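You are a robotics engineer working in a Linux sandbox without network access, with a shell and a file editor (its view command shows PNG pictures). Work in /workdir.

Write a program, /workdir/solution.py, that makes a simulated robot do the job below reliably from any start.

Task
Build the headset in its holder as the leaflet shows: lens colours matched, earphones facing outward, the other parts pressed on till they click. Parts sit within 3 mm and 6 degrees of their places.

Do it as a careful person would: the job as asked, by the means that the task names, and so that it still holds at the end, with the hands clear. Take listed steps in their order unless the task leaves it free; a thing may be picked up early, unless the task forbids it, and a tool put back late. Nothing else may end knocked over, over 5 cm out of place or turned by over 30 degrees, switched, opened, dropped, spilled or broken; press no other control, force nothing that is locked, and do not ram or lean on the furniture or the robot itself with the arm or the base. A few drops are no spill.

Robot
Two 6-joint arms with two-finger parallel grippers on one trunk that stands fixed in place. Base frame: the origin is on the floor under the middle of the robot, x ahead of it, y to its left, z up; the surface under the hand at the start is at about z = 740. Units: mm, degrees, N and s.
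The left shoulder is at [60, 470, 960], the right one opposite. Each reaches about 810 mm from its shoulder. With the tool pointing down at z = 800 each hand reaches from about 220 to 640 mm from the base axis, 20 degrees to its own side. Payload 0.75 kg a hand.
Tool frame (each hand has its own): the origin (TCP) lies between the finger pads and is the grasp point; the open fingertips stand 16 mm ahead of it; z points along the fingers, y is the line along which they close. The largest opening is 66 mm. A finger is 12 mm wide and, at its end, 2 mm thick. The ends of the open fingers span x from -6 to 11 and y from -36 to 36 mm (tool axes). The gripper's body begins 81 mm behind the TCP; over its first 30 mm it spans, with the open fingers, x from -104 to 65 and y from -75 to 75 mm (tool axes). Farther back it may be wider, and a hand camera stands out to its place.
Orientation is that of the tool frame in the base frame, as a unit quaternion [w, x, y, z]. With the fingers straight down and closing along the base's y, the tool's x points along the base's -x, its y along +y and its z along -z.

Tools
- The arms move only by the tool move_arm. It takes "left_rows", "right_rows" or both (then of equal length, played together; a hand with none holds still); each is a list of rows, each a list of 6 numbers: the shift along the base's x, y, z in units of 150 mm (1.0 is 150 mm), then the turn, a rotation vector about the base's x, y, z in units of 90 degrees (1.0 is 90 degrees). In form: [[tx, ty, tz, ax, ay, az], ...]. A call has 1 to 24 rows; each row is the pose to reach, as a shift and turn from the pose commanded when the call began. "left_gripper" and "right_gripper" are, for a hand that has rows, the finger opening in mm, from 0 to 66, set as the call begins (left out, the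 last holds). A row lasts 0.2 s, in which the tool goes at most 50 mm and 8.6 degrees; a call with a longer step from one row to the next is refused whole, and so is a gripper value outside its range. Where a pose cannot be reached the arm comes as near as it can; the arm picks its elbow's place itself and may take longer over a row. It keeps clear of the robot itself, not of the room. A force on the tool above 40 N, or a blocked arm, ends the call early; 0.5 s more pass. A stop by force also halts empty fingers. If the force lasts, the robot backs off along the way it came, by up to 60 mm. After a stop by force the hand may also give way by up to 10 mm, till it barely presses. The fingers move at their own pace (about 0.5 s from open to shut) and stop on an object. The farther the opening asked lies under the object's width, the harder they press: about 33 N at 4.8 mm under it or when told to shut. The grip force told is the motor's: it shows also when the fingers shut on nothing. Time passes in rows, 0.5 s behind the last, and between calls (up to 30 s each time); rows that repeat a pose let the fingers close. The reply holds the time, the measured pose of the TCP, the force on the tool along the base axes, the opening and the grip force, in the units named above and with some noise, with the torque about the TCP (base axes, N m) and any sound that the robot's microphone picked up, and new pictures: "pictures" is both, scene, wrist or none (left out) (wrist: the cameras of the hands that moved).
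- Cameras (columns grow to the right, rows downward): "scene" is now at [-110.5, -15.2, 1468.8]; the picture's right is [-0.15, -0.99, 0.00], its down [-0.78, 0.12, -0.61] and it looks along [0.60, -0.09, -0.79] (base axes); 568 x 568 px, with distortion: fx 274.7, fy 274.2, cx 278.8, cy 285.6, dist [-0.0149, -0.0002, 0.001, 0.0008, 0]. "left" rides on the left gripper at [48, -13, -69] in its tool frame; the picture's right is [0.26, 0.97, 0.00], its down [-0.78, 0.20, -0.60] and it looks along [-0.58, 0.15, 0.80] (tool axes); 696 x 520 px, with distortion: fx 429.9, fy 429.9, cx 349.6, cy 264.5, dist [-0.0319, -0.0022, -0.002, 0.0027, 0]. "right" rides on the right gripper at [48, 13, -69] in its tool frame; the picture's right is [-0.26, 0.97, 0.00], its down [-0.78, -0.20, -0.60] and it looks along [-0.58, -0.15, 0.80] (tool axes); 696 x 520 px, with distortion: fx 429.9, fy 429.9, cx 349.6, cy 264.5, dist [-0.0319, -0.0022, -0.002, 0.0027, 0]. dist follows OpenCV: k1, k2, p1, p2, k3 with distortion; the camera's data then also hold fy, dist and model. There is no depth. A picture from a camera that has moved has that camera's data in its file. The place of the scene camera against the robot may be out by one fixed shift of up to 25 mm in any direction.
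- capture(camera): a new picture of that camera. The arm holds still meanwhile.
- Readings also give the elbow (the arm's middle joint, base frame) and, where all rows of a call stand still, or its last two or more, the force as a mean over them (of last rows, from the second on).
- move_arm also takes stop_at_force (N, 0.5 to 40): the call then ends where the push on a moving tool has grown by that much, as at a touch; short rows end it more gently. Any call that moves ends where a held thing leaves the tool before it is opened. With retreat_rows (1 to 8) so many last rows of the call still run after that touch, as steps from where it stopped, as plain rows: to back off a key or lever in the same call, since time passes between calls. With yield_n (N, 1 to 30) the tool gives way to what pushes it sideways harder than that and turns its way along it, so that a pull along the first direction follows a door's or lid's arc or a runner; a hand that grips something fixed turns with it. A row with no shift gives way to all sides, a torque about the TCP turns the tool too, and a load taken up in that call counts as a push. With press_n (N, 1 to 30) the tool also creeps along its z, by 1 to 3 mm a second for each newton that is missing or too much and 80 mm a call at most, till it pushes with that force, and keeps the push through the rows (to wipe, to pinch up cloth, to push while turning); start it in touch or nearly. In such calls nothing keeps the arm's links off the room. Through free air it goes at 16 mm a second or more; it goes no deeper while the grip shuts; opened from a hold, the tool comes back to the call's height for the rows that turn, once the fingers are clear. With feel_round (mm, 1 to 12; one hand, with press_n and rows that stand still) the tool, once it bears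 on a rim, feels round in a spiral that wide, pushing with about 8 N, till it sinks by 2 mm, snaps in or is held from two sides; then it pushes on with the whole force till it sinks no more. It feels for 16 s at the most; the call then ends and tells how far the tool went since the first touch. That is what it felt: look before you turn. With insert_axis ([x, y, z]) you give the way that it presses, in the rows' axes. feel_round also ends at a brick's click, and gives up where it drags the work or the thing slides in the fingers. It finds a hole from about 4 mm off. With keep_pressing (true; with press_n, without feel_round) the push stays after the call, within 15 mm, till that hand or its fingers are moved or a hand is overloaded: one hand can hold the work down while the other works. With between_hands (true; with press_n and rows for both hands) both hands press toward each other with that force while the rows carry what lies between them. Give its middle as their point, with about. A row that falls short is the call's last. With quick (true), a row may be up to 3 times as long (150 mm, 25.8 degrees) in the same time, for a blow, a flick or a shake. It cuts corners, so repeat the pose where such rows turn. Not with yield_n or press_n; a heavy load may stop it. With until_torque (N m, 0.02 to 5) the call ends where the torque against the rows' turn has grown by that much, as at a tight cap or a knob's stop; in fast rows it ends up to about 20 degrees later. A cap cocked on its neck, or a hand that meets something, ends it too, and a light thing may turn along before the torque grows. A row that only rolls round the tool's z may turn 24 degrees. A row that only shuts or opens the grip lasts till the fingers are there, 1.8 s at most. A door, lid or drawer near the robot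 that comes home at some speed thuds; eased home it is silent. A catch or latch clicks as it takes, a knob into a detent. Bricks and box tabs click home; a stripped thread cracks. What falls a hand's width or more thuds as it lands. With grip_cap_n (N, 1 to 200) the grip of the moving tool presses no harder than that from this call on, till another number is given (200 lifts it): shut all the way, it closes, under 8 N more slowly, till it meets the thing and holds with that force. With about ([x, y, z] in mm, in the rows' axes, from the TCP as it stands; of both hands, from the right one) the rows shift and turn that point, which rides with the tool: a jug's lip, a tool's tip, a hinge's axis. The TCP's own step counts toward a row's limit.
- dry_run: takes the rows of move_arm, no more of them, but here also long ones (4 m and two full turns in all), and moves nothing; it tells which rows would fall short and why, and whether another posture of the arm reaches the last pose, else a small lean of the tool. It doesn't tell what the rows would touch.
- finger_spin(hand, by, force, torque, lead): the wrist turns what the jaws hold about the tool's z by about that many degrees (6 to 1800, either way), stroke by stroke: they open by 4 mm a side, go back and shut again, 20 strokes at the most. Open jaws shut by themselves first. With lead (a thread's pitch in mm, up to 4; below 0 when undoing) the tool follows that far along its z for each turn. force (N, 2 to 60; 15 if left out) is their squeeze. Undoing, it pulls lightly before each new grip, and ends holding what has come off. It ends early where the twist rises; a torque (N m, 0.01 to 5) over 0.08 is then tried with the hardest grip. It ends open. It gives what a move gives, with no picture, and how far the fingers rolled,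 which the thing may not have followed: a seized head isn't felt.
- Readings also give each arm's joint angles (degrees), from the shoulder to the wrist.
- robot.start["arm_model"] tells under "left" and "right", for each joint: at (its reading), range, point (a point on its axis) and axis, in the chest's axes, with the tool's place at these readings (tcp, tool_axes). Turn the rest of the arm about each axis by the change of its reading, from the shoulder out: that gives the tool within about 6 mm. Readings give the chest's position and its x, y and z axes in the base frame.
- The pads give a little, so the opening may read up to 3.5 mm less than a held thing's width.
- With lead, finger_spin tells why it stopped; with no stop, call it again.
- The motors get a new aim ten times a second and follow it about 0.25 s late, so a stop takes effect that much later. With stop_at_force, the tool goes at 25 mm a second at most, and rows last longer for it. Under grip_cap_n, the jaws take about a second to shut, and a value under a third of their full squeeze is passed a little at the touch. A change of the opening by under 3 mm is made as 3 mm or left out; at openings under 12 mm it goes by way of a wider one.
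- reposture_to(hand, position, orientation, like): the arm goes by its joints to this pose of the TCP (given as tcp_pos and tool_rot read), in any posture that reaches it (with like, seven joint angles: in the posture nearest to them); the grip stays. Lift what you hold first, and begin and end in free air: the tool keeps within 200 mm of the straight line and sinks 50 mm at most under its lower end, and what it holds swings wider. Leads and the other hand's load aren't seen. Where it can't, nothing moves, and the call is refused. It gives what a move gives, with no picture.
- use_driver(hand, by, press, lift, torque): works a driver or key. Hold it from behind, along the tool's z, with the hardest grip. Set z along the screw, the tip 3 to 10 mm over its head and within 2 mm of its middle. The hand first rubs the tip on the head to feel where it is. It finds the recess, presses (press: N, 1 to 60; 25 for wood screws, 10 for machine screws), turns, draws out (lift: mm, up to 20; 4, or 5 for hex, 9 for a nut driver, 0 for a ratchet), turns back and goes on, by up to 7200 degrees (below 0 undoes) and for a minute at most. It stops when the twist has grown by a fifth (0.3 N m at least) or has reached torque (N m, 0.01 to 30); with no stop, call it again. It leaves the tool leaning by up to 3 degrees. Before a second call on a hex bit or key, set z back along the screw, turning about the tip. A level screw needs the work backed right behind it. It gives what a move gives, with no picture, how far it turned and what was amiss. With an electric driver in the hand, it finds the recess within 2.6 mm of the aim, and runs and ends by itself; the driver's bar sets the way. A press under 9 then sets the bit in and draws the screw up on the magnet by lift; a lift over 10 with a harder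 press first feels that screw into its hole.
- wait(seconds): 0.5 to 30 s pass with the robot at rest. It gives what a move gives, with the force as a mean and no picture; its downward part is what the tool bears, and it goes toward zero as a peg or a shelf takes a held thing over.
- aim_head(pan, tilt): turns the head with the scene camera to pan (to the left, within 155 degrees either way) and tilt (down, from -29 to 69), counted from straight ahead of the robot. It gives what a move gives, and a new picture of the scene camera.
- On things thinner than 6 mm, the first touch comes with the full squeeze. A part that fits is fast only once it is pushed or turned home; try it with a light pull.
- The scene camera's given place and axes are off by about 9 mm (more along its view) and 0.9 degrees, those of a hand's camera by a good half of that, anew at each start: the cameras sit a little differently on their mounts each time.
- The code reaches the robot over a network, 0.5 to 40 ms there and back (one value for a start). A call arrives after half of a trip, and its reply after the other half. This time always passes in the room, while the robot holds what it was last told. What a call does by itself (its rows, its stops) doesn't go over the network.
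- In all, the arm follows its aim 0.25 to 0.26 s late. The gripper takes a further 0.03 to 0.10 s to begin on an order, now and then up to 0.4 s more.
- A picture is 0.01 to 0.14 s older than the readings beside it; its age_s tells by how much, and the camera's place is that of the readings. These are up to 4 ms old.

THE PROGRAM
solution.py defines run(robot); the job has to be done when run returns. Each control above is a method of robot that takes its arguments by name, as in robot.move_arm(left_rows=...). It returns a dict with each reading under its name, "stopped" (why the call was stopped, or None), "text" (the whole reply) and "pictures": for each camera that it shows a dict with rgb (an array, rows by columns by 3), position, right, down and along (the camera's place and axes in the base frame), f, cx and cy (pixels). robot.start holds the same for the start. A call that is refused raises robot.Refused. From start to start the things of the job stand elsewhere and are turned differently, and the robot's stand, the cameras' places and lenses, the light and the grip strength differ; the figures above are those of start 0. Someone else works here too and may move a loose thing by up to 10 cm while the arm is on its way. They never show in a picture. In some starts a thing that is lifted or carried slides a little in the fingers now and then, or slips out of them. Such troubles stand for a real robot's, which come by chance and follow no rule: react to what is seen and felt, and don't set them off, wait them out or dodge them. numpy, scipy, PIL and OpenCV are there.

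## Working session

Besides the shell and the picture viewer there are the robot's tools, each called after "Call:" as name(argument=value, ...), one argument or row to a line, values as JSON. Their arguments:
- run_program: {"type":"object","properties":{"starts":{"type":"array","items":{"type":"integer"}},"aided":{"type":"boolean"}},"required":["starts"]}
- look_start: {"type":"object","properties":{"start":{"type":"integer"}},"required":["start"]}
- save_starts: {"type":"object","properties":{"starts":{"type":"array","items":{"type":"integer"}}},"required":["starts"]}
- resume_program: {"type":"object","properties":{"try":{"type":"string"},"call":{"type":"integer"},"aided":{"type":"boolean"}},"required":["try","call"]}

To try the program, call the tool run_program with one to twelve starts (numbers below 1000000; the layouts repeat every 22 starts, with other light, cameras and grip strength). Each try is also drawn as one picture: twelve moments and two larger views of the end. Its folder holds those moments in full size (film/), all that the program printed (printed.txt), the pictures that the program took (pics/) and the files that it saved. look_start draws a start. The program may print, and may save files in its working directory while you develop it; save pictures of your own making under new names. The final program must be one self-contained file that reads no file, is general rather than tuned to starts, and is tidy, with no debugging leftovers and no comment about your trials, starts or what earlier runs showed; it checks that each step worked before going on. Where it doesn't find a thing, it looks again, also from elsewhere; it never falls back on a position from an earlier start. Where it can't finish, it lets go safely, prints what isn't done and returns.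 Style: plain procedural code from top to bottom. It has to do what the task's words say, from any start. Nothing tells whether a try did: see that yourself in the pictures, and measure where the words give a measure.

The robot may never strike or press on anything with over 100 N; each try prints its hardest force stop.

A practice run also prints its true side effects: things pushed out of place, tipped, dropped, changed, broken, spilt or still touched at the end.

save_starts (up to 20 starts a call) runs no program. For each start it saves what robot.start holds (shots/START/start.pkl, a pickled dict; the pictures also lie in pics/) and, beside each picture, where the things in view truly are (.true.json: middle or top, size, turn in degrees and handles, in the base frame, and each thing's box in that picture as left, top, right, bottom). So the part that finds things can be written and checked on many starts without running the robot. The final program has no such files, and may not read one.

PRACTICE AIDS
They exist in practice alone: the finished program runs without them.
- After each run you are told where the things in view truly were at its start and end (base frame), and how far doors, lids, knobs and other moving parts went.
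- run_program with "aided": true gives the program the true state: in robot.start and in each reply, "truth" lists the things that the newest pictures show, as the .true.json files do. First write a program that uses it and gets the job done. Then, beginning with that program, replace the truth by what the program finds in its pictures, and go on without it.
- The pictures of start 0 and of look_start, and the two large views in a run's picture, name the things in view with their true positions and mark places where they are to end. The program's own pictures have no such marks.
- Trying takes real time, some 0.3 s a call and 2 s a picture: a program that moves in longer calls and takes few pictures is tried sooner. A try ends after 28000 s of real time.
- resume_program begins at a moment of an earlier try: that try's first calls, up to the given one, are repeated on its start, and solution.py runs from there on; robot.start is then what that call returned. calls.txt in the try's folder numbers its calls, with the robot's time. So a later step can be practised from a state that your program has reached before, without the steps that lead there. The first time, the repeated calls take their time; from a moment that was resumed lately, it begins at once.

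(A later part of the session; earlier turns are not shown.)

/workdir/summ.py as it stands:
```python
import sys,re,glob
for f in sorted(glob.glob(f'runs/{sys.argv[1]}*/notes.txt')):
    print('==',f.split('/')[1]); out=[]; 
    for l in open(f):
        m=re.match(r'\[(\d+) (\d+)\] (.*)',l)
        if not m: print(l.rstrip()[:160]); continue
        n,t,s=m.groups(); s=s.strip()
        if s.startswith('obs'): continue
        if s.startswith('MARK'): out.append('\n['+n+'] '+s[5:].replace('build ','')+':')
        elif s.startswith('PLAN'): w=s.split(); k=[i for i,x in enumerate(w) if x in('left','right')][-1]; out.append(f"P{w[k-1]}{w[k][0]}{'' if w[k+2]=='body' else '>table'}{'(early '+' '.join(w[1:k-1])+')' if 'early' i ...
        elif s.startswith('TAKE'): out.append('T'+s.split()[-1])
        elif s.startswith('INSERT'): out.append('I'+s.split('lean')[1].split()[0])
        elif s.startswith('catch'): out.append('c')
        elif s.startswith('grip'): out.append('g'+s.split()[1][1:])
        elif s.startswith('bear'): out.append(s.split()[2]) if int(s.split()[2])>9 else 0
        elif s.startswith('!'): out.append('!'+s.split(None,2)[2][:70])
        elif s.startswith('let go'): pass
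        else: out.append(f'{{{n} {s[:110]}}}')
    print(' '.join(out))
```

Call:
run_program(
  starts=[44,51,52,54,55,56,57,60,61,63,64,65],
  aided=true,
)

```text
start 44: the program ran to its end; ended at 775 s after 451 calls; force stops 0; side effects: none; picture: runs/020_start44/film.png
truly, at the start (base frame, mm): earphone middle [572.0, -159.0, 758.0], turned 63.0 degrees; earphone middle [314.0, -343.0, 758.0], turned 162.0 degrees; nose guard middle [361.0, -223.0, 747.0], turned 111.0 degrees; blue lens barrel middle [518.0, 152.0, 753.0], turned 31.0 degrees; orange lens barrel middle [330.0, -45.0, 753.0], turned 179.0 degrees; blue lens ring middle [381.0, 231.0, 745.0], turned -108.0 degrees; orange lens ring middle [238.0, -53.0, 745.0], turned -36.0 degrees; face cushion middle [372.0, 78.0, 759.0], turned -161.0 degrees; strap arm middle [367.0, -293.0, 808.0], turned 0.0 degrees; strap arm middle [427.0, -293.0, 808.0], turned 0.0 degrees; head band middle [545.0, -463.0, 761.0], turned -12.0 degrees; strap dial middle [523.0, -277.0, 747.0], turned -167.0 degrees; headset body middle [447.0, -115.0, 777.0], turned -90.0 degrees; leaflet middle [757.0, -48.0, 873.0], turned -97.0 degrees
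truly, at the end (base frame, mm): earphone middle [447.0, -209.0, 856.0], turned -89.0 degrees; earphone middle [446.0, -23.0, 856.0], turned 90.0 degrees; nose guard middle [412.0, -116.0, 800.0], turned 91.0 degrees; blue lens barrel middle [449.0, -84.0, 801.0], turned 60.0 degrees; orange lens barrel middle [449.0, -148.0, 801.0], turned 179.0 degrees; blue lens ring middle [449.0, -84.0, 814.0], turned 10.0 degrees; orange lens ring middle [449.0, -148.0, 814.0], turned -36.0 degrees; face cushion middle [446.0, -116.0, 807.0], turned -90.0 degrees; strap arm middle [446.0, -29.0, 852.0], turned 90.0 degrees; strap arm middle [447.0, -203.0, 852.0], turned 91.0 degrees; head band middle [446.0, -116.0, 943.0], turned 90.0 degrees; strap dial middle [446.0, -116.0, 985.0], turned 131.0 degrees; short divider middle [507.0, -680.0, 766.0], turned -90.0 degrees; short divider middle [547.0, -680.0, 766.0], turned -90.0 degrees; long divider middle [587.0, -680.0, 766.0], turned -90.0 degrees

start 51: the program ran to its end; ended at 1189 s after 700 calls; force stops 1, the hardest at 40 N; side effects: none; picture: runs/020_start51/film.png
truly, at the start (base frame, mm): earphone middle [487.0, 213.0, 758.0], turned 115.0 degrees; earphone middle [545.0, -126.0, 758.0], turned -57.0 degrees; nose guard middle [384.0, 11.0, 747.0], turned 24.0 degrees; blue lens barrel middle [463.0, 322.0, 753.0], turned -82.0 degrees; orange lens barrel middle [316.0, 203.0, 753.0], turned -82.0 degrees; blue lens ring middle [299.0, 78.0, 745.0], turned 178.0 degrees; orange lens ring middle [383.0, 133.0, 745.0], turned -100.0 degrees; face cushion middle [670.0, 261.0, 759.0], turned 89.0 degrees; strap arm middle [417.0, -143.0, 808.0], turned 0.0 degrees; strap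 arm middle [477.0, -143.0, 808.0], turned 0.0 degrees; head band middle [443.0, -255.0, 761.0], turned 128.0 degrees; strap dial middle [364.0, -51.0, 747.0], turned -88.0 degrees; headset body middle [497.0, 35.0, 777.0], turned -90.0 degrees; leaflet middle [701.0, -71.0, 873.0], turned -96.0 degrees
truly, at the end (base frame, mm): earphone middle [487.0, 213.0, 758.0], turned 115.0 degrees; earphone middle [545.0, -126.0, 758.0], turned -57.0 degrees; nose guard middle [463.0, 36.0, 800.0], turned -89.0 degrees; blue lens barrel middle [500.0, 67.0, 802.0], turned 68.0 degrees; orange lens barrel middle [379.0, 245.0, 753.0], turned -92.0 degrees; blue lens ring middle [299.0, 78.0, 745.0], turned 178.0 degrees; orange lens ring middle [383.0, 133.0, 745.0], turned -100.0 degrees; face cushion middle [670.0, 261.0, 759.0], turned 89.0 degrees; strap arm middle [417.0, -143.0, 808.0], turned 0.0 degrees; strap arm middle [477.0, -143.0, 808.0], turned 0.0 degrees; head band middle [443.0, -255.0, 761.0], turned 128.0 degrees; strap dial middle [364.0, -51.0, 747.0], turned -88.0 degrees; short divider middle [557.0, -530.0, 766.0], turned -90.0 degrees; short divider middle [597.0, -530.0, 766.0], turned -90.0 degrees; long divider middle [637.0, -530.0, 766.0], turned -90.0 degrees
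Not done: orange lens barrel, blue lens ring, orange lens ring, face cushion, left strap arm, right strap arm, left earphone, right earphone, head band, strap dial (the orange lens barrel doesn't go in).

start 52: the program ran to its end; ended at 901 s after 549 calls; force stops 0; side effects: none; picture: runs/020_start52/film.png
truly, at the start (base frame, mm): earphone middle [349.0, -229.0, 758.0], turned -9.0 degrees; earphone middle [409.0, -308.0, 758.0], turned 124.0 degrees; nose guard middle [387.0, -143.0, 749.0], turned 97.0 degrees; blue lens barrel middle [350.0, 351.0, 753.0], turned -160.0 degrees; orange lens barrel middle [358.0, 147.0, 753.0], turned -57.0 degrees; blue lens ring middle [371.0, 46.0, 745.0], turned -147.0 degrees; orange lens ring middle [284.0, -76.0, 745.0], turned 127.0 degrees; face cushion middle [493.0, 306.0, 759.0], turned 180.0 degrees; strap arm middle [417.0, -143.0, 808.0], turned 0.0 degrees; strap arm middle [477.0, -143.0, 808.0], turned 0.0 degrees; head band middle [639.0, -187.0, 761.0], turned -9.0 degrees; strap dial middle [548.0, 192.0, 747.0], turned -105.0 degrees; headset body middle [497.0, 35.0, 777.0], turned -90.0 degrees
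truly, at the end (base frame, mm): earphone middle [495.0, 127.0, 856.0], turned 92.0 degrees; earphone middle [496.0, -58.0, 856.0], turned -91.0 degrees; nose guard middle [462.0, 35.0, 800.0], turned -89.0 degrees; blue lens barrel middle [499.0, 67.0, 801.0], turned 100.0 degrees; orange lens barrel middle [499.0, 3.0, 801.0], turned -116.0 degrees; blue lens ring middle [499.0, 67.0, 814.0], turned -132.0 degrees; orange lens ring middle [499.0, 3.0, 814.0], turned -157.0 degrees; face cushion middle [496.0, 35.0, 807.0], turned -90.0 degrees; strap arm middle [496.0, 122.0, 852.0], turned 91.0 degrees; strap arm middle [496.0, -52.0, 852.0], turned -91.0 degrees; head band middle [496.0, 35.0, 943.0], turned 90.0 degrees; strap dial middle [496.0, 35.0, 985.0], turned -43.0 degrees; short divider middle [557.0, -530.0, 766.0], turned -90.0 degrees; short divider middle [597.0, -530.0, 766.0], turned -90.0 degrees; long divider middle [637.0, -530.0, 766.0], turned -90.0 degrees

start 54: the program ran to its end; ended at 891 s after 529 calls; force stops 0; side effects: none; picture: runs/020_start54/film.png
truly, at the start (base frame, mm): earphone middle [458.0, 27.0, 758.0], turned -21.0 degrees; earphone middle [327.0, -302.0, 758.0], turned -73.0 degrees; nose guard middle [272.0, 119.0, 747.0], turned 102.0 degrees; blue lens barrel middle [396.0, 172.0, 753.0], turned 23.0 degrees; orange lens barrel middle [580.0, 46.0, 753.0], turned 39.0 degrees; blue lens ring middle [367.0, -176.0, 745.0], turned 99.0 degrees; orange lens ring middle [338.0, 43.0, 745.0], turned -105.0 degrees; face cushion middle [538.0, 157.0, 759.0], turned 169.0 degrees; strap arm middle [417.0, -293.0, 808.0], turned 0.0 degrees; strap arm middle [477.0, -293.0, 808.0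], turned 0.0 degrees; head band middle [660.0, -370.0, 761.0], turned -22.0 degrees; strap dial middle [475.0, -375.0, 747.0], turned -58.0 degrees; headset body middle [497.0, -115.0, 777.0], turned -90.0 degrees
truly, at the end (base frame, mm): earphone middle [497.0, -208.0, 856.0], turned -90.0 degrees; earphone middle [496.0, -23.0, 856.0], turned 89.0 degrees; nose guard middle [462.0, -116.0, 800.0], turned 89.0 degrees; blue lens barrel middle [499.0, -84.0, 801.0], turned 84.0 degrees; orange lens barrel middle [499.0, -148.0, 801.0], turned -155.0 degrees; blue lens ring middle [499.0, -84.0, 814.0], turned 99.0 degrees; orange lens ring middle [499.0, -148.0, 814.0], turned -74.0 degrees; face cushion middle [496.0, -116.0, 807.0], turned -90.0 degrees; strap arm middle [496.0, -29.0, 852.0], turned -91.0 degrees; strap arm middle [496.0, -203.0, 852.0], turned 90.0 degrees; head band middle [496.0, -116.0, 943.0], turned 90.0 degrees; strap dial middle [496.0, -116.0, 985.0], turned 33.0 degrees; short divider middle [557.0, -680.0, 766.0], turned -90.0 degrees; short divider middle [597.0, -680.0, 766.0], turned -90.0 degrees

start 55: the program ran to its end; ended at 853 s after 498 calls; force stops 0; side effects: none; picture: runs/020_start55/film.png
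truly, at the start (base frame, mm): earphone middle [395.0, -248.0, 758.0], turned 98.0 degrees; earphone middle [517.0, -380.0, 758.0], turned -38.0 degrees; nose guard middle [596.0, -279.0, 747.0], turned 130.0 degrees; blue lens barrel middle [413.0, 196.0, 753.0], turned 50.0 degrees; orange lens barrel middle [421.0, -167.0, 753.0], turned -112.0 degrees; blue lens ring middle [348.0, 98.0, 745.0], turned -122.0 degrees; orange lens ring middle [359.0, -79.0, 745.0], turned 168.0 degrees; face cushion middle [573.0, 111.0, 759.0], turned 59.0 degrees; strap arm middle [467.0, -293.0, 808.0], turned 0.0 degrees; strap arm middle [527.0, -293.0, 808.0], turned 0.0 degrees; head band middle [662.0, -465.0, 761.0], turned -110.0 degrees; strap dial middle [435.0, 87.0, 747.0], turned -116.0 degrees; headset body middle [547.0, -115.0, 777.0], turned -90.0 degrees
truly, at the end (base frame, mm): earphone middle [546.0, -207.0, 856.0], turned -90.0 degrees; earphone middle [546.0, -22.0, 856.0], turned 91.0 degrees; nose guard middle [512.0, -115.0, 800.0], turned 90.0 degrees; blue lens barrel middle [549.0, -83.0, 801.0], turned -98.0 degrees; orange lens barrel middle [549.0, -147.0, 801.0], turned -66.0 degrees; blue lens ring middle [549.0, -83.0, 814.0], turned -105.0 degrees; orange lens ring middle [549.0, -147.0, 814.0], turned 155.0 degrees; face cushion middle [546.0, -115.0, 807.0], turned -90.0 degrees; strap arm middle [546.0, -28.0, 852.0], turned -89.0 degrees; strap arm middle [546.0, -202.0, 852.0], turned -90.0 degrees; head band middle [546.0, -115.0, 943.0], turned 90.0 degrees; strap dial middle [546.0, -115.0, 985.0], turned -174.0 degrees

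start 56: the program ran to its end; ended at 946 s after 544 calls; force stops 0; side effects: none; picture: runs/020_start56/film.png
truly, at the start (base frame, mm): earphone middle [404.0, -26.0, 758.0], turned -2.0 degrees; earphone middle [513.0, -208.0, 758.0], turned -96.0 degrees; nose guard middle [381.0, 69.0, 747.0], turned 97.0 degrees; blue lens barrel middle [633.0, 270.0, 753.0], turned 58.0 degrees; orange lens barrel middle [400.0, 290.0, 753.0], turned -148.0 degrees; blue lens ring middle [360.0, 147.0, 745.0], turned -83.0 degrees; orange lens ring middle [429.0, 150.0, 745.0], turned -95.0 degrees; face cushion middle [517.0, 243.0, 759.0], turned 90.0 degrees; strap arm middle [467.0, -143.0, 808.0], turned 0.0 degrees; strap arm middle [527.0, -143.0, 808.0], turned 0.0 degrees; head band middle [639.0, -309.0, 761.0], turned -98.0 degrees; strap dial middle [674.0, 140.0, 747.0], turned 112.0 degrees; headset body middle [547.0, 35.0, 777.0], turned -90.0 degrees
truly, at the end (base frame, mm): earphone middle [547.0, -57.0, 856.0], turned -91.0 degrees; earphone middle [547.0, 128.0, 856.0], turned 89.0 degrees; nose guard middle [513.0, 36.0, 800.0], turned -90.0 degrees; blue lens barrel middle [550.0, 68.0, 801.0], turned 42.0 degrees; orange lens barrel middle [550.0, 4.0, 801.0], turned -29.0 degrees; blue lens ring middle [550.0, 68.0, 814.0], turned -40.0 degrees; orange lens ring middle [550.0, 4.0, 814.0], turned -156.0 degrees; face cushion middle [547.0, 36.0, 807.0], turned -90.0 degrees; strap arm middle [547.0, 123.0, 852.0], turned -90.0 degrees; strap arm middle [547.0, -51.0, 852.0], turned -91.0 degrees; head band middle [547.0, 36.0, 943.0], turned 90.0 degrees; strap dial middle [658.0, 64.0, 747.0], turned 111.0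 degrees; short divider middle [607.0, -530.0, 766.0], turned -90.0 degrees; short divider middle [647.0, -530.0, 766.0], turned -90.0 degrees
Not done: strap dial (no hand can get at the strap dial).

start 57: the program ran to its end; ended at 882 s after 524 calls; force stops 0; side effects: none; picture: runs/020_start57/film.png
truly, at the start (base frame, mm): earphone middle [321.0, -53.0, 758.0], turned 103.0 degrees; earphone middle [575.0, -210.0, 758.0], turned -119.0 degrees; nose guard middle [330.0, -159.0, 747.0], turned 105.0 degrees; blue lens barrel middle [437.0, 99.0, 753.0], turned 157.0 degrees; orange lens barrel middle [435.0, 210.0, 753.0], turned 14.0 degrees; blue lens ring middle [395.0, -150.0, 745.0], turned 97.0 degrees; orange lens ring middle [331.0, 51.0, 745.0], turned -74.0 degrees; face cushion middle [586.0, 179.0, 759.0], turned -87.0 degrees; strap arm middle [417.0, -243.0, 808.0], turned 0.0 degrees; strap arm middle [477.0, -243.0, 808.0], turned 0.0 degrees; head band middle [597.0, -348.0, 761.0], turned -124.0 degrees; strap dial middle [294.0, -235.0, 747.0], turned -25.0 degrees; headset body middle [497.0, -65.0, 777.0], turned -90.0 degrees
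truly, at the end (base frame, mm): earphone middle [496.0, -158.0, 856.0], turned -90.0 degrees; earphone middle [496.0, 27.0, 856.0], turned 91.0 degrees; nose guard middle [462.0, -66.0, 800.0], turned 91.0 degrees; blue lens barrel middle [499.0, -34.0, 801.0], turned 112.0 degrees; orange lens barrel middle [499.0, -98.0, 801.0], turned 28.0 degrees; blue lens ring middle [499.0, -34.0, 814.0], turned -175.0 degrees; orange lens ring middle [499.0, -98.0, 814.0], turned -149.0 degrees; face cushion middle [496.0, -66.0, 807.0], turned -90.0 degrees; strap arm middle [496.0, 21.0, 852.0], turned 91.0 degrees; strap arm middle [496.0, -153.0, 852.0], turned -90.0 degrees; head band middle [496.0, -66.0, 943.0], turned 90.0 degrees; strap dial middle [496.0, -66.0, 985.0], turned 94.0 degrees; short divider middle [557.0, -630.0, 766.0], turned -90.0 degrees; short divider middle [597.0, -630.0, 766.0], turned -90.0 degrees

start 60: the program ran to its end; ended at 832 s after 487 calls; force stops 0; side effects: none; picture: runs/020_start60/film.png
truly, at the start (base frame, mm): earphone middle [579.0, -123.0, 758.0], turned -19.0 degrees; earphone middle [373.0, -76.0, 758.0], turned -158.0 degrees; nose guard middle [316.0, -255.0, 747.0], turned -28.0 degrees; blue lens barrel middle [614.0, 164.0, 753.0], turned 38.0 degrees; orange lens barrel middle [308.0, 280.0, 753.0], turned 3.0 degrees; blue lens ring middle [323.0, 179.0, 745.0], turned 24.0 degrees; orange lens ring middle [315.0, 21.0, 745.0], turned 11.0 degrees; face cushion middle [510.0, 269.0, 759.0], turned 176.0 degrees; strap arm middle [417.0, -143.0, 808.0], turned 0.0 degrees; strap arm middle [477.0, -143.0, 808.0], turned 0.0 degrees; head band middle [460.0, -306.0, 761.0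], turned 29.0 degrees; strap dial middle [532.0, 181.0, 747.0], turned 88.0 degrees; headset body middle [497.0, 35.0, 777.0], turned -90.0 degrees
truly, at the end (base frame, mm): earphone middle [496.0, 127.0, 856.0], turned 91.0 degrees; earphone middle [496.0, -58.0, 856.0], turned -90.0 degrees; nose guard middle [462.0, 35.0, 800.0], turned -90.0 degrees; blue lens barrel middle [499.0, 67.0, 801.0], turned 69.0 degrees; orange lens barrel middle [499.0, 3.0, 801.0], turned 123.0 degrees; blue lens ring middle [499.0, 67.0, 814.0], turned 87.0 degrees; orange lens ring middle [499.0, 3.0, 814.0], turned -62.0 degrees; face cushion middle [496.0, 35.0, 807.0], turned -90.0 degrees; strap arm middle [496.0, 122.0, 852.0], turned 91.0 degrees; strap arm middle [496.0, -52.0, 852.0], turned -90.0 degrees; head band middle [496.0, 35.0, 943.0], turned 90.0 degrees; strap dial middle [496.0, 35.0, 985.0], turned 135.0 degrees; short divider middle [557.0, -530.0, 766.0], turned -90.0 degrees; short divider middle [597.0, -530.0, 766.0], turned -90.0 degrees; long divider middle [637.0, -530.0, 766.0], turned -90.0 degrees

start 61: the program ran to its end; ended at 943 s after 574 calls; force stops 0; side effects: none; picture: runs/020_start61/film.png
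truly, at the start (base frame, mm): earphone middle [354.0, -325.0, 758.0], turned -119.0 degrees; earphone middle [329.0, -55.0, 758.0], turned -149.0 degrees; nose guard middle [418.0, 246.0, 747.0], turned -111.0 degrees; blue lens barrel middle [349.0, 197.0, 753.0], turned 7.0 degrees; orange lens barrel middle [399.0, 131.0, 753.0], turned 177.0 degrees; blue lens ring middle [332.0, -256.0, 745.0], turned -26.0 degrees; orange lens ring middle [388.0, -142.0, 745.0], turned 2.0 degrees; face cushion middle [585.0, 142.0, 759.0], turned 12.0 degrees; strap arm middle [417.0, -243.0, 808.0], turned 0.0 degrees; strap arm middle [477.0, -243.0, 808.0], turned 0.0 degrees; head band middle [715.0, -361.0, 761.0], turned 160.0 degrees; strap dial middle [303.0, 130.0, 747.0], turned 172.0 degrees; headset body middle [497.0, -65.0, 777.0], turned -90.0 degrees
truly, at the end (base frame, mm): earphone middle [496.0, 28.0, 856.0], turned 90.0 degrees; earphone middle [497.0, -157.0, 856.0], turned -90.0 degrees; nose guard middle [462.0, -64.0, 800.0], turned 90.0 degrees; blue lens barrel middle [499.0, -32.0, 801.0], turned 82.0 degrees; orange lens barrel middle [499.0, -96.0, 801.0], turned 102.0 degrees; blue lens ring middle [499.0, -32.0, 814.0], turned 64.0 degrees; orange lens ring middle [499.0, -96.0, 814.0], turned 63.0 degrees; face cushion middle [496.0, -64.0, 807.0], turned -90.0 degrees; strap arm middle [496.0, 23.0, 852.0], turned 90.0 degrees; strap arm middle [496.0, -151.0, 852.0], turned -90.0 degrees; head band middle [496.0, -64.0, 943.0], turned 90.0 degrees; strap dial middle [496.0, -64.0, 985.0], turned 142.0 degrees; short divider middle [557.0, -630.0, 766.0], turned -90.0 degrees; short divider middle [597.0, -630.0, 766.0], turned -90.0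 degrees

start 63: the program ran to its end; ended at 913 s after 508 calls; force stops 0; side effects: none; picture: runs/020_start63/film.png
truly, at the start (base frame, mm): earphone middle [359.0, -139.0, 758.0], turned -105.0 degrees; earphone middle [298.0, 126.0, 758.0], turned 131.0 degrees; nose guard middle [527.0, -219.0, 747.0], turned -6.0 degrees; blue lens barrel middle [455.0, 297.0, 753.0], turned 30.0 degrees; orange lens barrel middle [362.0, 219.0, 753.0], turned 101.0 degrees; blue lens ring middle [607.0, -2.0, 745.0], turned -111.0 degrees; orange lens ring middle [338.0, 32.0, 745.0], turned -135.0 degrees; face cushion middle [496.0, 175.0, 759.0], turned 3.0 degrees; strap arm middle [417.0, -193.0, 808.0], turned 0.0 degrees; strap arm middle [477.0, -193.0, 808.0], turned 0.0 degrees; head band middle [556.0, -333.0, 761.0], turned 176.0 degrees; strap dial middle [613.0, -113.0, 747.0], turned -103.0 degrees; headset body middle [497.0, -15.0, 777.0], turned -90.0 degrees; leaflet middle [756.0, 99.0, 873.0], turned -91.0 degrees
truly, at the end (base frame, mm): earphone middle [496.0, -109.0, 856.0], turned -90.0 degrees; earphone middle [496.0, 77.0, 856.0], turned 91.0 degrees; nose guard middle [462.0, -16.0, 800.0], turned -90.0 degrees; blue lens barrel middle [499.0, 16.0, 801.0], turned 122.0 degrees; orange lens barrel middle [499.0, -48.0, 801.0], turned 148.0 degrees; blue lens ring middle [499.0, 16.0, 814.0], turned -135.0 degrees; orange lens ring middle [499.0, -48.0, 814.0], turned -104.0 degrees; face cushion middle [496.0, -16.0, 807.0], turned -90.0 degrees; strap arm middle [496.0, 71.0, 852.0], turned 91.0 degrees; strap arm middle [496.0, -103.0, 852.0], turned -90.0 degrees; head band middle [496.0, -16.0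, 943.0], turned 90.0 degrees; strap dial middle [496.0, -16.0, 985.0], turned -141.0 degrees; short divider middle [557.0, -580.0, 766.0], turned -90.0 degrees; short divider middle [597.0, -580.0, 766.0], turned -90.0 degrees; long divider middle [637.0, -580.0, 766.0], turned -90.0 degrees

start 64: the program ran to its end; ended at 1490 s after 854 calls; force stops 2, the hardest at 41 N; side effects: hs shell tipped; picture: runs/020_start64/film.png
truly, at the start (base frame, mm): earphone middle [410.0, 125.0, 758.0], turned -117.0 degrees; earphone middle [473.0, 124.0, 758.0], turned 22.0 degrees; nose guard middle [358.0, -32.0, 747.0], turned -165.0 degrees; blue lens barrel middle [308.0, 281.0, 753.0], turned 120.0 degrees; orange lens barrel middle [641.0, 135.0, 753.0], turned 105.0 degrees; blue lens ring middle [345.0, 209.0, 745.0], turned 179.0 degrees; orange lens ring middle [333.0, 50.0, 745.0], turned 103.0 degrees; face cushion middle [495.0, 257.0, 759.0], turned 100.0 degrees; strap arm middle [467.0, -193.0, 808.0], turned 0.0 degrees; strap arm middle [527.0, -193.0, 808.0], turned 0.0 degrees; head band middle [682.0, -281.0, 761.0], turned -73.0 degrees; strap dial middle [452.0, -324.0, 747.0], turned 161.0 degrees; headset body middle [547.0, -15.0, 777.0], turned -90.0 degrees
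truly, at the end (base frame, mm): earphone middle [743.0, -285.0, 778.0], turned -7.0 degrees; earphone middle [558.0, -274.0, 777.0], turned 172.0 degrees; nose guard middle [661.0, -202.0, 823.0], turned 172.0 degrees; blue lens barrel middle [693.0, -203.0, 785.0], turned -162.0 degrees; orange lens barrel middle [630.0, -194.0, 786.0], turned -10.0 degrees; blue lens ring middle [691.0, -215.0, 783.0], turned -13.0 degrees; orange lens ring middle [628.0, -206.0, 784.0], turned -15.0 degrees; face cushion middle [661.0, -205.0, 788.0], turned 172.0 degrees; strap arm middle [741.0, -260.0, 782.0], turned 172.0 degrees; strap arm middle [568.0, -237.0, 782.0], turned 172.0 degrees; head band middle [543.0, -13.0, 769.0], turned 87.0 degrees; strap dial middle [452.0, -324.0, 747.0], turned 161.0 degrees; short divider middle [607.0, -580.0, 766.0], turned -90.0 degrees
Not done: head band, strap dial (the head band isn't to be seen).

start 65: the program ran to its end; ended at 769 s after 453 calls; force stops 0; side effects: none; picture: runs/020_start65/film.png
truly, at the start (base frame, mm): earphone middle [311.0, 116.0, 758.0], turned -162.0 degrees; earphone middle [304.0, -70.0, 758.0], turned 139.0 degrees; nose guard middle [340.0, 261.0, 747.0], turned -175.0 degrees; blue lens barrel middle [331.0, 202.0, 753.0], turned -158.0 degrees; orange lens barrel middle [276.0, 26.0, 753.0], turned -130.0 degrees; blue lens ring middle [384.0, -113.0, 745.0], turned 118.0 degrees; orange lens ring middle [372.0, -26.0, 745.0], turned -23.0 degrees; face cushion middle [478.0, 170.0, 759.0], turned -154.0 degrees; strap arm middle [417.0, -243.0, 808.0], turned 0.0 degrees; strap arm middle [477.0, -243.0, 808.0], turned 0.0 degrees; head band middle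 [606.0, -254.0, 761.0], turned 90.0 degrees; strap dial middle [515.0, -405.0, 747.0], turned 135.0 degrees; headset body middle [497.0, -65.0, 777.0], turned -90.0 degrees
truly, at the end (base frame, mm): earphone middle [496.0, 27.0, 856.0], turned 91.0 degrees; earphone middle [496.0, -158.0, 856.0], turned -90.0 degrees; nose guard middle [462.0, -65.0, 800.0], turned -91.0 degrees; blue lens barrel middle [499.0, -33.0, 801.0], turned 82.0 degrees; orange lens barrel middle [499.0, -97.0, 801.0], turned 127.0 degrees; blue lens ring middle [499.0, -33.0, 814.0], turned 165.0 degrees; orange lens ring middle [499.0, -97.0, 814.0], turned -93.0 degrees; face cushion middle [496.0, -65.0, 807.0], turned -90.0 degrees; strap arm middle [496.0, 22.0, 852.0], turned 91.0 degrees; strap arm middle [496.0, -152.0, 852.0], turned -90.0 degrees; head band middle [496.0, -65.0, 943.0], turned 90.0 degrees; strap dial middle [496.0, -65.0, 985.0], turned 59.0 degrees; short divider middle [557.0, -630.0, 766.0], turned -90.0 degrees; short divider middle [597.0, -630.0, 766.0], turned -90.0 degrees
```

```bash
cd /workdir
for s in 64 51 56; do python3 summ.py 020_start$s | cut -c1-1500; done
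```

```text
== 020_start64
{39 missing []} 
[39] surveyed: {39 STROKE head band (np.float64(7.392658421044249), 'right strap arm', 'right', np.int64(297)) (array([-98.67, -3} T22 g.66 g.61 {59 PUT BACK right strap arm} I23 g.64 c g.63 g.66 {75 FIND head band [ 629. -303.  760.] <634,-296,761 y-72 t83 f732> <547,-15,777 y-90 t0 f748>} {79 found [ 629. -302.  761.] <634,-296,761 y-72 t83 f732>  tilt 82} 
[79] nose guard: P10.28l>table T44 g.76 g.6 P4.93r T37 {104 TROUBLE the nose guard isn't where it was} {108 FIND nose guard [381. -59. 752.] <329,-61,752 y7 t0 f740> <547,-15,777 y-90 t0 f748>} {112 found [325. -65. 752.] <329,-61,752 y7 t0 f740> <547,-15,777 y-90 t0 f748> tilt 0} 
[112] nose guard: P5.5r T29 g.66 I37 g.42 c g.47 12 18 24 29 34 38 42 g.42 {144 POKE nose guard} 10 15 20 !snap 25 
[154] blue lens barrel: P3.11l T29 g.74 I29 g.64 c g.68 12 18 !snap 24 g.69 
[183] orange lens barrel: P5.44l T45 g.53 I44 g.48 c g.37 12 !snap 18 g.31 
[211] blue lens ring: P3.77l T29 g.74 I29 g.74 c g.73 12 18 24 29 34 !snap 38 g.73 
[243] orange lens ring: P3.37r T29 g.7 I29 g.71 c g.76 12 18 24 !snap 29 g.75 
[272] face cushion: P5.37l>table T0 g.65 g.67 P3.39r T29 g.44 I35 g.36 c g.37 g.35 {319 POKE face cushion} 10 10 !snap 15 
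[338] left strap arm: P11.31r>table T67 g.77 g.83 P4.28l T2 g.61 I90 g.59 {377 BESIDE [ 2.9  0.2 42.7 -0.2 -0.9 -0.2] <548,71,895 y-90 t0 f831> <546,-16,777 y-90 t0 f748>} c g.59 12 18 !snap 24 g.64 
[395] right strap arm: P1.6r T30 g.68 I29 g.65 c g.53 12 !snap 18 g.6 
[428] left earphone: P2.67l T37 g.64 I36 g.6 c g.59 g.59 
[459] right earphone: P4.23l>table T7 g.67 g.71 P2.19r T30 g.75 I30 g.66 c g.65 g.65 
[505] head band: P6.58r T22 g.57 I60 g.51 c g.51 12 18 24 29 34 38 !stopped in row 3 (right hand): the force on the tool passed its limit  {533 TROUBLE the right arm stopped: stopped in row 3 (right hand): the force on the tool passed its limit at 41 N (} {536 GET RID head band} !thud, thud, thud stopped in row 19 (right hand): the held thing left t {537 TROUBLE the right arm stopped: stopped in row 19 (right hand): the held thing left the tool; the commanded pos} {541 FIND head band [ 623. -286. 1133.] <520,-367,761 y36 t83 f732> <652,-200,792 y164 t97 f738>} {545 found [ 516. -372.  761.] <520,-367,761 y36 t83 f732> <652,-200,792 y164 t97 f738> tilt 82} {545 FIND head band [ 516. -372.  761.] <520,-367,761 y36 t83 f732> <652,-200,792 y164 t97 f738>} {549 found [ 515. -372.  761.] <520,-367,761 y36 t83 f732> <652,-200,792 y164 t97 f738> tilt 82} 
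[549] head band: P3.04r T10 g.53 I92 g.55 c g.56 12 18 24 !stopped in row 5 (right hand): the force on the tool passed its limit  {577 TROUBLE the right arm stopped: stopped in row 5 (right hand): the force on the tool passed its limit at 40 N (} {580 GET RID head band} g.54 {589 FIND head band [383. -53. 760.] <386,-50,761 y28 t83 f732> <664,-175,792 y172 t97 f738>} {593 found [383. -53. 761.] <386,-50,761 y28 t83 f732> <664,-175,792 y172 t97 f738> tilt 82} 
[593] head band: P3.04r T10 g.6 I91 g.59 c g.62 12 18 24 29 g.59 {627 FIND head band [544. -19. 943.] <514,-13,790 y88 t41 f743> <664,-175,792 y172 t97 f738>} {703 TROUBLE the head band isn't to be seen} {707 FIND head band unknown <543,-13,769 y87 t83 f740>} {776 TROUBLE the head band isn't to be seen} {780 FIND head band unknown <543,-13,769 y87 t83 f740>} {849 TROUBLE the head band isn't to be seen} {854 END {'clicks': 8, 'pops': 0}}
== 020_start51
{41 missing []} 
[41] surveyed: 
[41] nose guard: P9.6l>table T7 {43 TROUBLE the nose guard isn't where it was} {47 FIND nose guard [384.  11. 747.] <294,-14,747 y28 t90 f740> <497,35,777 y-90 t0 f748>} {51 found [295. -14. 747.] <294,-14,747 y28 t90 f740> <497,35,777 y-90 t0 f748> tilt 89} 
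[51] nose guard: P7.28r>table T44 g.53 g.56 P1.92l T7 g.63 I7 g.6 c g.59 12 !snap 18 g.59 
[102] blue lens barrel: P1.14l T14 g.76 I14 g.55 c g.63 12 18 !snap 24 g.62 
[133] orange lens barrel: P2.2l T22 g.45 I22 g.41 c !stopped in row 7 (left hand): the force on the tool passed its limit a {150 TROUBLE the left arm stopped: stopped in row 7 (left hand): the force on the tool passed its limit at 40 N (th} {152 GET RID orange lens barrel} g.43 {161 FIND orange lens barrel [377. 245. 753.] <377,245,753 y-82 t0 f740> <497,35,777 y-90 t0 f748>} {165 found [376. 245. 753.] <377,245,753 y-82 t0 f740> <497,35,777 y-90 t0 f748> tilt 0} 
[165] orange lens barrel: P2.3l T22 g.73 I20 g.68 c g.64 12 g.67 g.68 {202 BESIDE [ 5.4 -4.1 41.5  0.8  0.7 -0.1] <505,-1,842 y160 t2 f829> <497,35,777 y-90 t0 f748>} c g.63 12 g.69 g.69 {223 BESIDE [ 5.8 -4.2 44.1 -1.8 -0.3  0.2] <505,-1,845 y160 t1 f832> <497,35,777 y-90 t0 f748>} c g.63 12 g.68 g.69 {244 BESIDE [ 4.8 -5.7 39.3 -1.8  0.4 -0.1] <504,-2,841 y160 t2 f827> <497,35,777 y-90 t0 f748>} c g.59 12 g.67 g.68 {258 TROUBLE the orange lens barrel doesn't go in} {260 GET RID orange lens barrel} g.73 {270 FIND orange lens barrel [374. 240. 753.] <375,239,753 y-87 t0 f740> <497,35,777 y-90 t0 f748>} {274 found [374. 240. 753.] <375,239,753 y-87 t0 f740> <497,35,777 y-90 t0 f748> tilt 0} 
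[274] orange lens barrel: P2.33l T22 g.77 I19 g.65 c g.61 12 g.6 g.67 {310 BESIDE [ 5.7 -4.6 38.7  0.4  0.4 -0.2] <506,-1,839 y-58 t1 f826> <497,35,777 y-90 t0 f748>} c g.63 12 g.67 g.7 {331 BESIDE [ 5.6 -7.6 48.8 -2.  -0.4  0.1] <505,-4,850 y-58 t0 f837> <497,35,777 y-90 t0 f748>} c g.62 12 g.65 g.71 {352 BESIDE [ 4.2 -7.6 45.1 -1.5  0.1 -0. ] <504,-4,846 y-59 t1 f833> <497,35,777 y-90 t0 f748>} c g.59 12 g.63 g.71 {366 TROUBLE the orange lens barrel doesn't go in} {368 GET RID orange lens barrel} g.78 {377 FIND orange lens barrel [379. 246. 753.] <379,245,753 y-89 t0 f740> <497,35,777 y-90 t0 f748>} {381 found [379. 246. 753.] <379,245,753 y-89 t0 f740> <497,35,777 y-90 t0 f748> tilt 0} 
[381] orange lens barrel: P2.33l T22 g.8 I21 g.71 c g.62 12 g.61 g.7 {416 BESIDE [ 4.6 -3.5 39.7  0.   1.   0.2] <504,0,840 y31 t2 f827> <497,35,777 y-90 t0 f748>} c g.65 12 g.68 g.71 {437 BESIDE [ 5.7 -5.5 43.9 -0.5  0.2  0.3] <505,-2,845 y31 t1 f832> <497,35,777 y-90 t0 f748>} c g.63 12 g.67 g.71 {458 BESIDE [ 3.8 -6.3 42.3 -0.3  1.  -0.1] <504,-3,843 y31 t1 f829> <497,35,777 y-90 t0 f748>} c g.6 12 g.72 g.72 {472 TROUBLE the orange lens barrel doesn't go in} {474 GET RID orange lens barrel} g.8 {483 FIND orange lens barrel [381. 237. 753.] <381,236,753 y-90 t0 f740> <497,35,777 y-90 t0 f748>} {487 found [380. 237. 753.] <381,236,753 y-90 t0 f740> <497,35,777 y-90 t0 f748> tilt 0} 
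[487] orange lens barrel: P2.32l T22 g.77 I21 g.71 c g.63 12 g.61 g.71 {524 BESIDE [ 5.9 -3.4 41.6  0.7  0.7  0.3] <505,0,842 y120 t1 f829> <497,35,777 y-90 t0 f748>} c g.63 12 g.64 g.71 {545 BESIDE [ 4.5 -5.4 42.   0.2  0.6  0.4] <504,-2,843 y119 t1 f829> <497,35,777 y-90 t0 f748>} c g.63 12 g.65 g.71 {566 BESIDE [ 4.4 -5.6 40.8  0.3  1.1 -0.1] <504,-3,841 y119 t1 f828> <497,35,777 y-90 t0 f748>} c g.61 12 g.67 g.71 {580 TROUBLE the orange lens barrel doesn't go in} {582 GET RID orange lens barrel} g.77 {592 FIND orange lens barrel [378. 231. 753.] <378,230,753 y-92 t0 f740> <497,35,777 y-90 t0 f748>} {596 found [378. 231. 753.] <378,230,753 y-92 t0 f740> <497,35,777 y-90 t0 f748> tilt 0} 
[596] orange lens barrel: P2.33l T22 g.77 I21 g.68 c g.58 12 g.62 g.66 {632 BESIDE [ 4.8 -4.4 38.6  0.2  0.8  0.1] <505,-1,839 y-48 t2 f826> <497,35,777 y-90 t0 f748>} c g.6 12 g.67 g.71 {653 BESIDE [ 6.3 -7.7 47.8 -2.5 -0.  -0. ] <506,-4,849 y-48 t1 f836> <497,35,777 y-90 t0 f748>} c g.67 12 g.65 g.7 {674 BESIDE [ 4.5 -7.8 48.9 -1.9 -0.1 -0.2] <504,-4,850 y-48 t1 f836> <497,35,777 y-90 t0 f748>} c g.56 12 g.65 g.68 {688 TROUBLE the orange lens barrel doesn't go in} {690 GET RID orange lens barrel} g.78 {700 END {'clicks': 2, 'pops': 0}}
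== 020_start56
{33 missing []} 
[33] surveyed: 
[33] nose guard: P11.31l>table T0 g.75 g.78 P8.41l>table T45 g.66 g.59 P3.7l T22 g.66 I24 g.52 c g.55 12 18 24 29 !snap 34 g.71 
[105] blue lens barrel: P2.03l T22 g.76 I22 g.66 c g.61 12 18 !snap 24 g.62 
[134] orange lens barrel: P3.4l T29 g.78 I29 g.62 c g.69 12 18 24 !snap 29 g.69 
[163] blue lens ring: P2.97l T22 g.82 I22 g.77 c g.84 12 18 !snap 24 g.83 
[191] orange lens ring: P4.06l T37 g.82 I37 g.8 c g.8 12 18 !snap 24 g.84 
[221] face cushion: P5.12l>table T0 g.72 g.74 P3.13l T22 g.6 I22 g.44 c g.5 g.51 {261 POKE face cushion} 10 10 !snap 15 
[278] left strap arm: P11.34r>table T60 g.79 g.77 P4.19l T1 g.72 I89 g.63 {314 BESIDE [ 1.5  0.2 41.8  0.3 -0.3 -0.6] <547,123,894 y-90 t0 f830> <547,36,777 y-90 t0 f748>} c g.55 12 18 !snap 24 g.65 
[331] right strap arm: P2.35r T37 g.62 I37 g.62 c g.64 12 18 !snap 24 g.7 
[361] left earphone: P4.78r>table T30 g.7 g.71 P1.97l T22 g.72 I23 g.64 c g.6 g.52 
[408] right earphone: P3.06r T37 g.69 I35 g.67 c g.62 g.56 
[440] head band: P7.0r>table T30 g.57 g.64 P3.02l T6 g.58 I90 g.53 c g.53 12 18 !snap 24 g.52 
[495] strap dial: P6.24l T45 {498 TROUBLE the strap dial isn't where it was} {502 FIND strap dial [679. 139. 747.] <658,64,747 y111 t0 f740> <547,36,777 y-90 t0 f748>} {506 found [663.  63. 747.] <658,64,747 y111 t0 f740> <547,36,777 y-90 t0 f748> tilt 0} 
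[506] strap dial: Pinfl {506 STROKE strap dial (inf,) ()} {506 TROUBLE no hand can get at the strap dial} {510 FIND strap dial [663.  63. 747.] <658,64,747 y111 t0 f740> <547,36,777 y-90 t0 f748>} {514 found [663.  63. 747.] <658,64,747 y111 t0 f740> <547,36,777 y-90 t0 f748> tilt 0} 
[514] strap dial: Pinfl {514 STROKE strap dial (inf,) ()} {514 TROUBLE no hand can get at the strap dial} {518 FIND strap dial [663.  63. 747.] <658,64,747 y111 t0 f740> <547,36,777 y-90 t0 f748>} {522 found [663.  63. 747.] <658,64,747 y111 t0 f740> <547,36,777 y-90 t0 f748> tilt 0} 
[522] strap dial: Pinfl {522 STROKE strap dial (inf,) ()} {522 TROUBLE no hand can get at the strap dial} {526 FIND strap dial [663.  63. 747.] <658,64,747 y111 t0 f740> <547,36,777 y-90 t0 f748>} {530 found [663.  63. 747.] <658,64,747 y111 t0 f740> <547,36,777 y-90 t0 f748> tilt 0} 
[530] strap dial: Pinfl {530 STROKE strap dial (inf,) ()} {530 TROUBLE no hand can get at the strap dial} {534 FIND strap dial [663.  63. 747.] <658,64,747 y111 t0 f740> <547,36,777 y-90 t0 f748>} {538 found [663.  63. 747.] <658,64,747 y111 t0 f740> <547,36,777 y-90 t0 f748> tilt 0} 
[538] strap dial: Pinfl {538 STROKE strap dial (inf,) ()} {538 TROUBLE no hand can get at the strap dial} {544 END {'clicks': 9, 'pops': 0}}
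```

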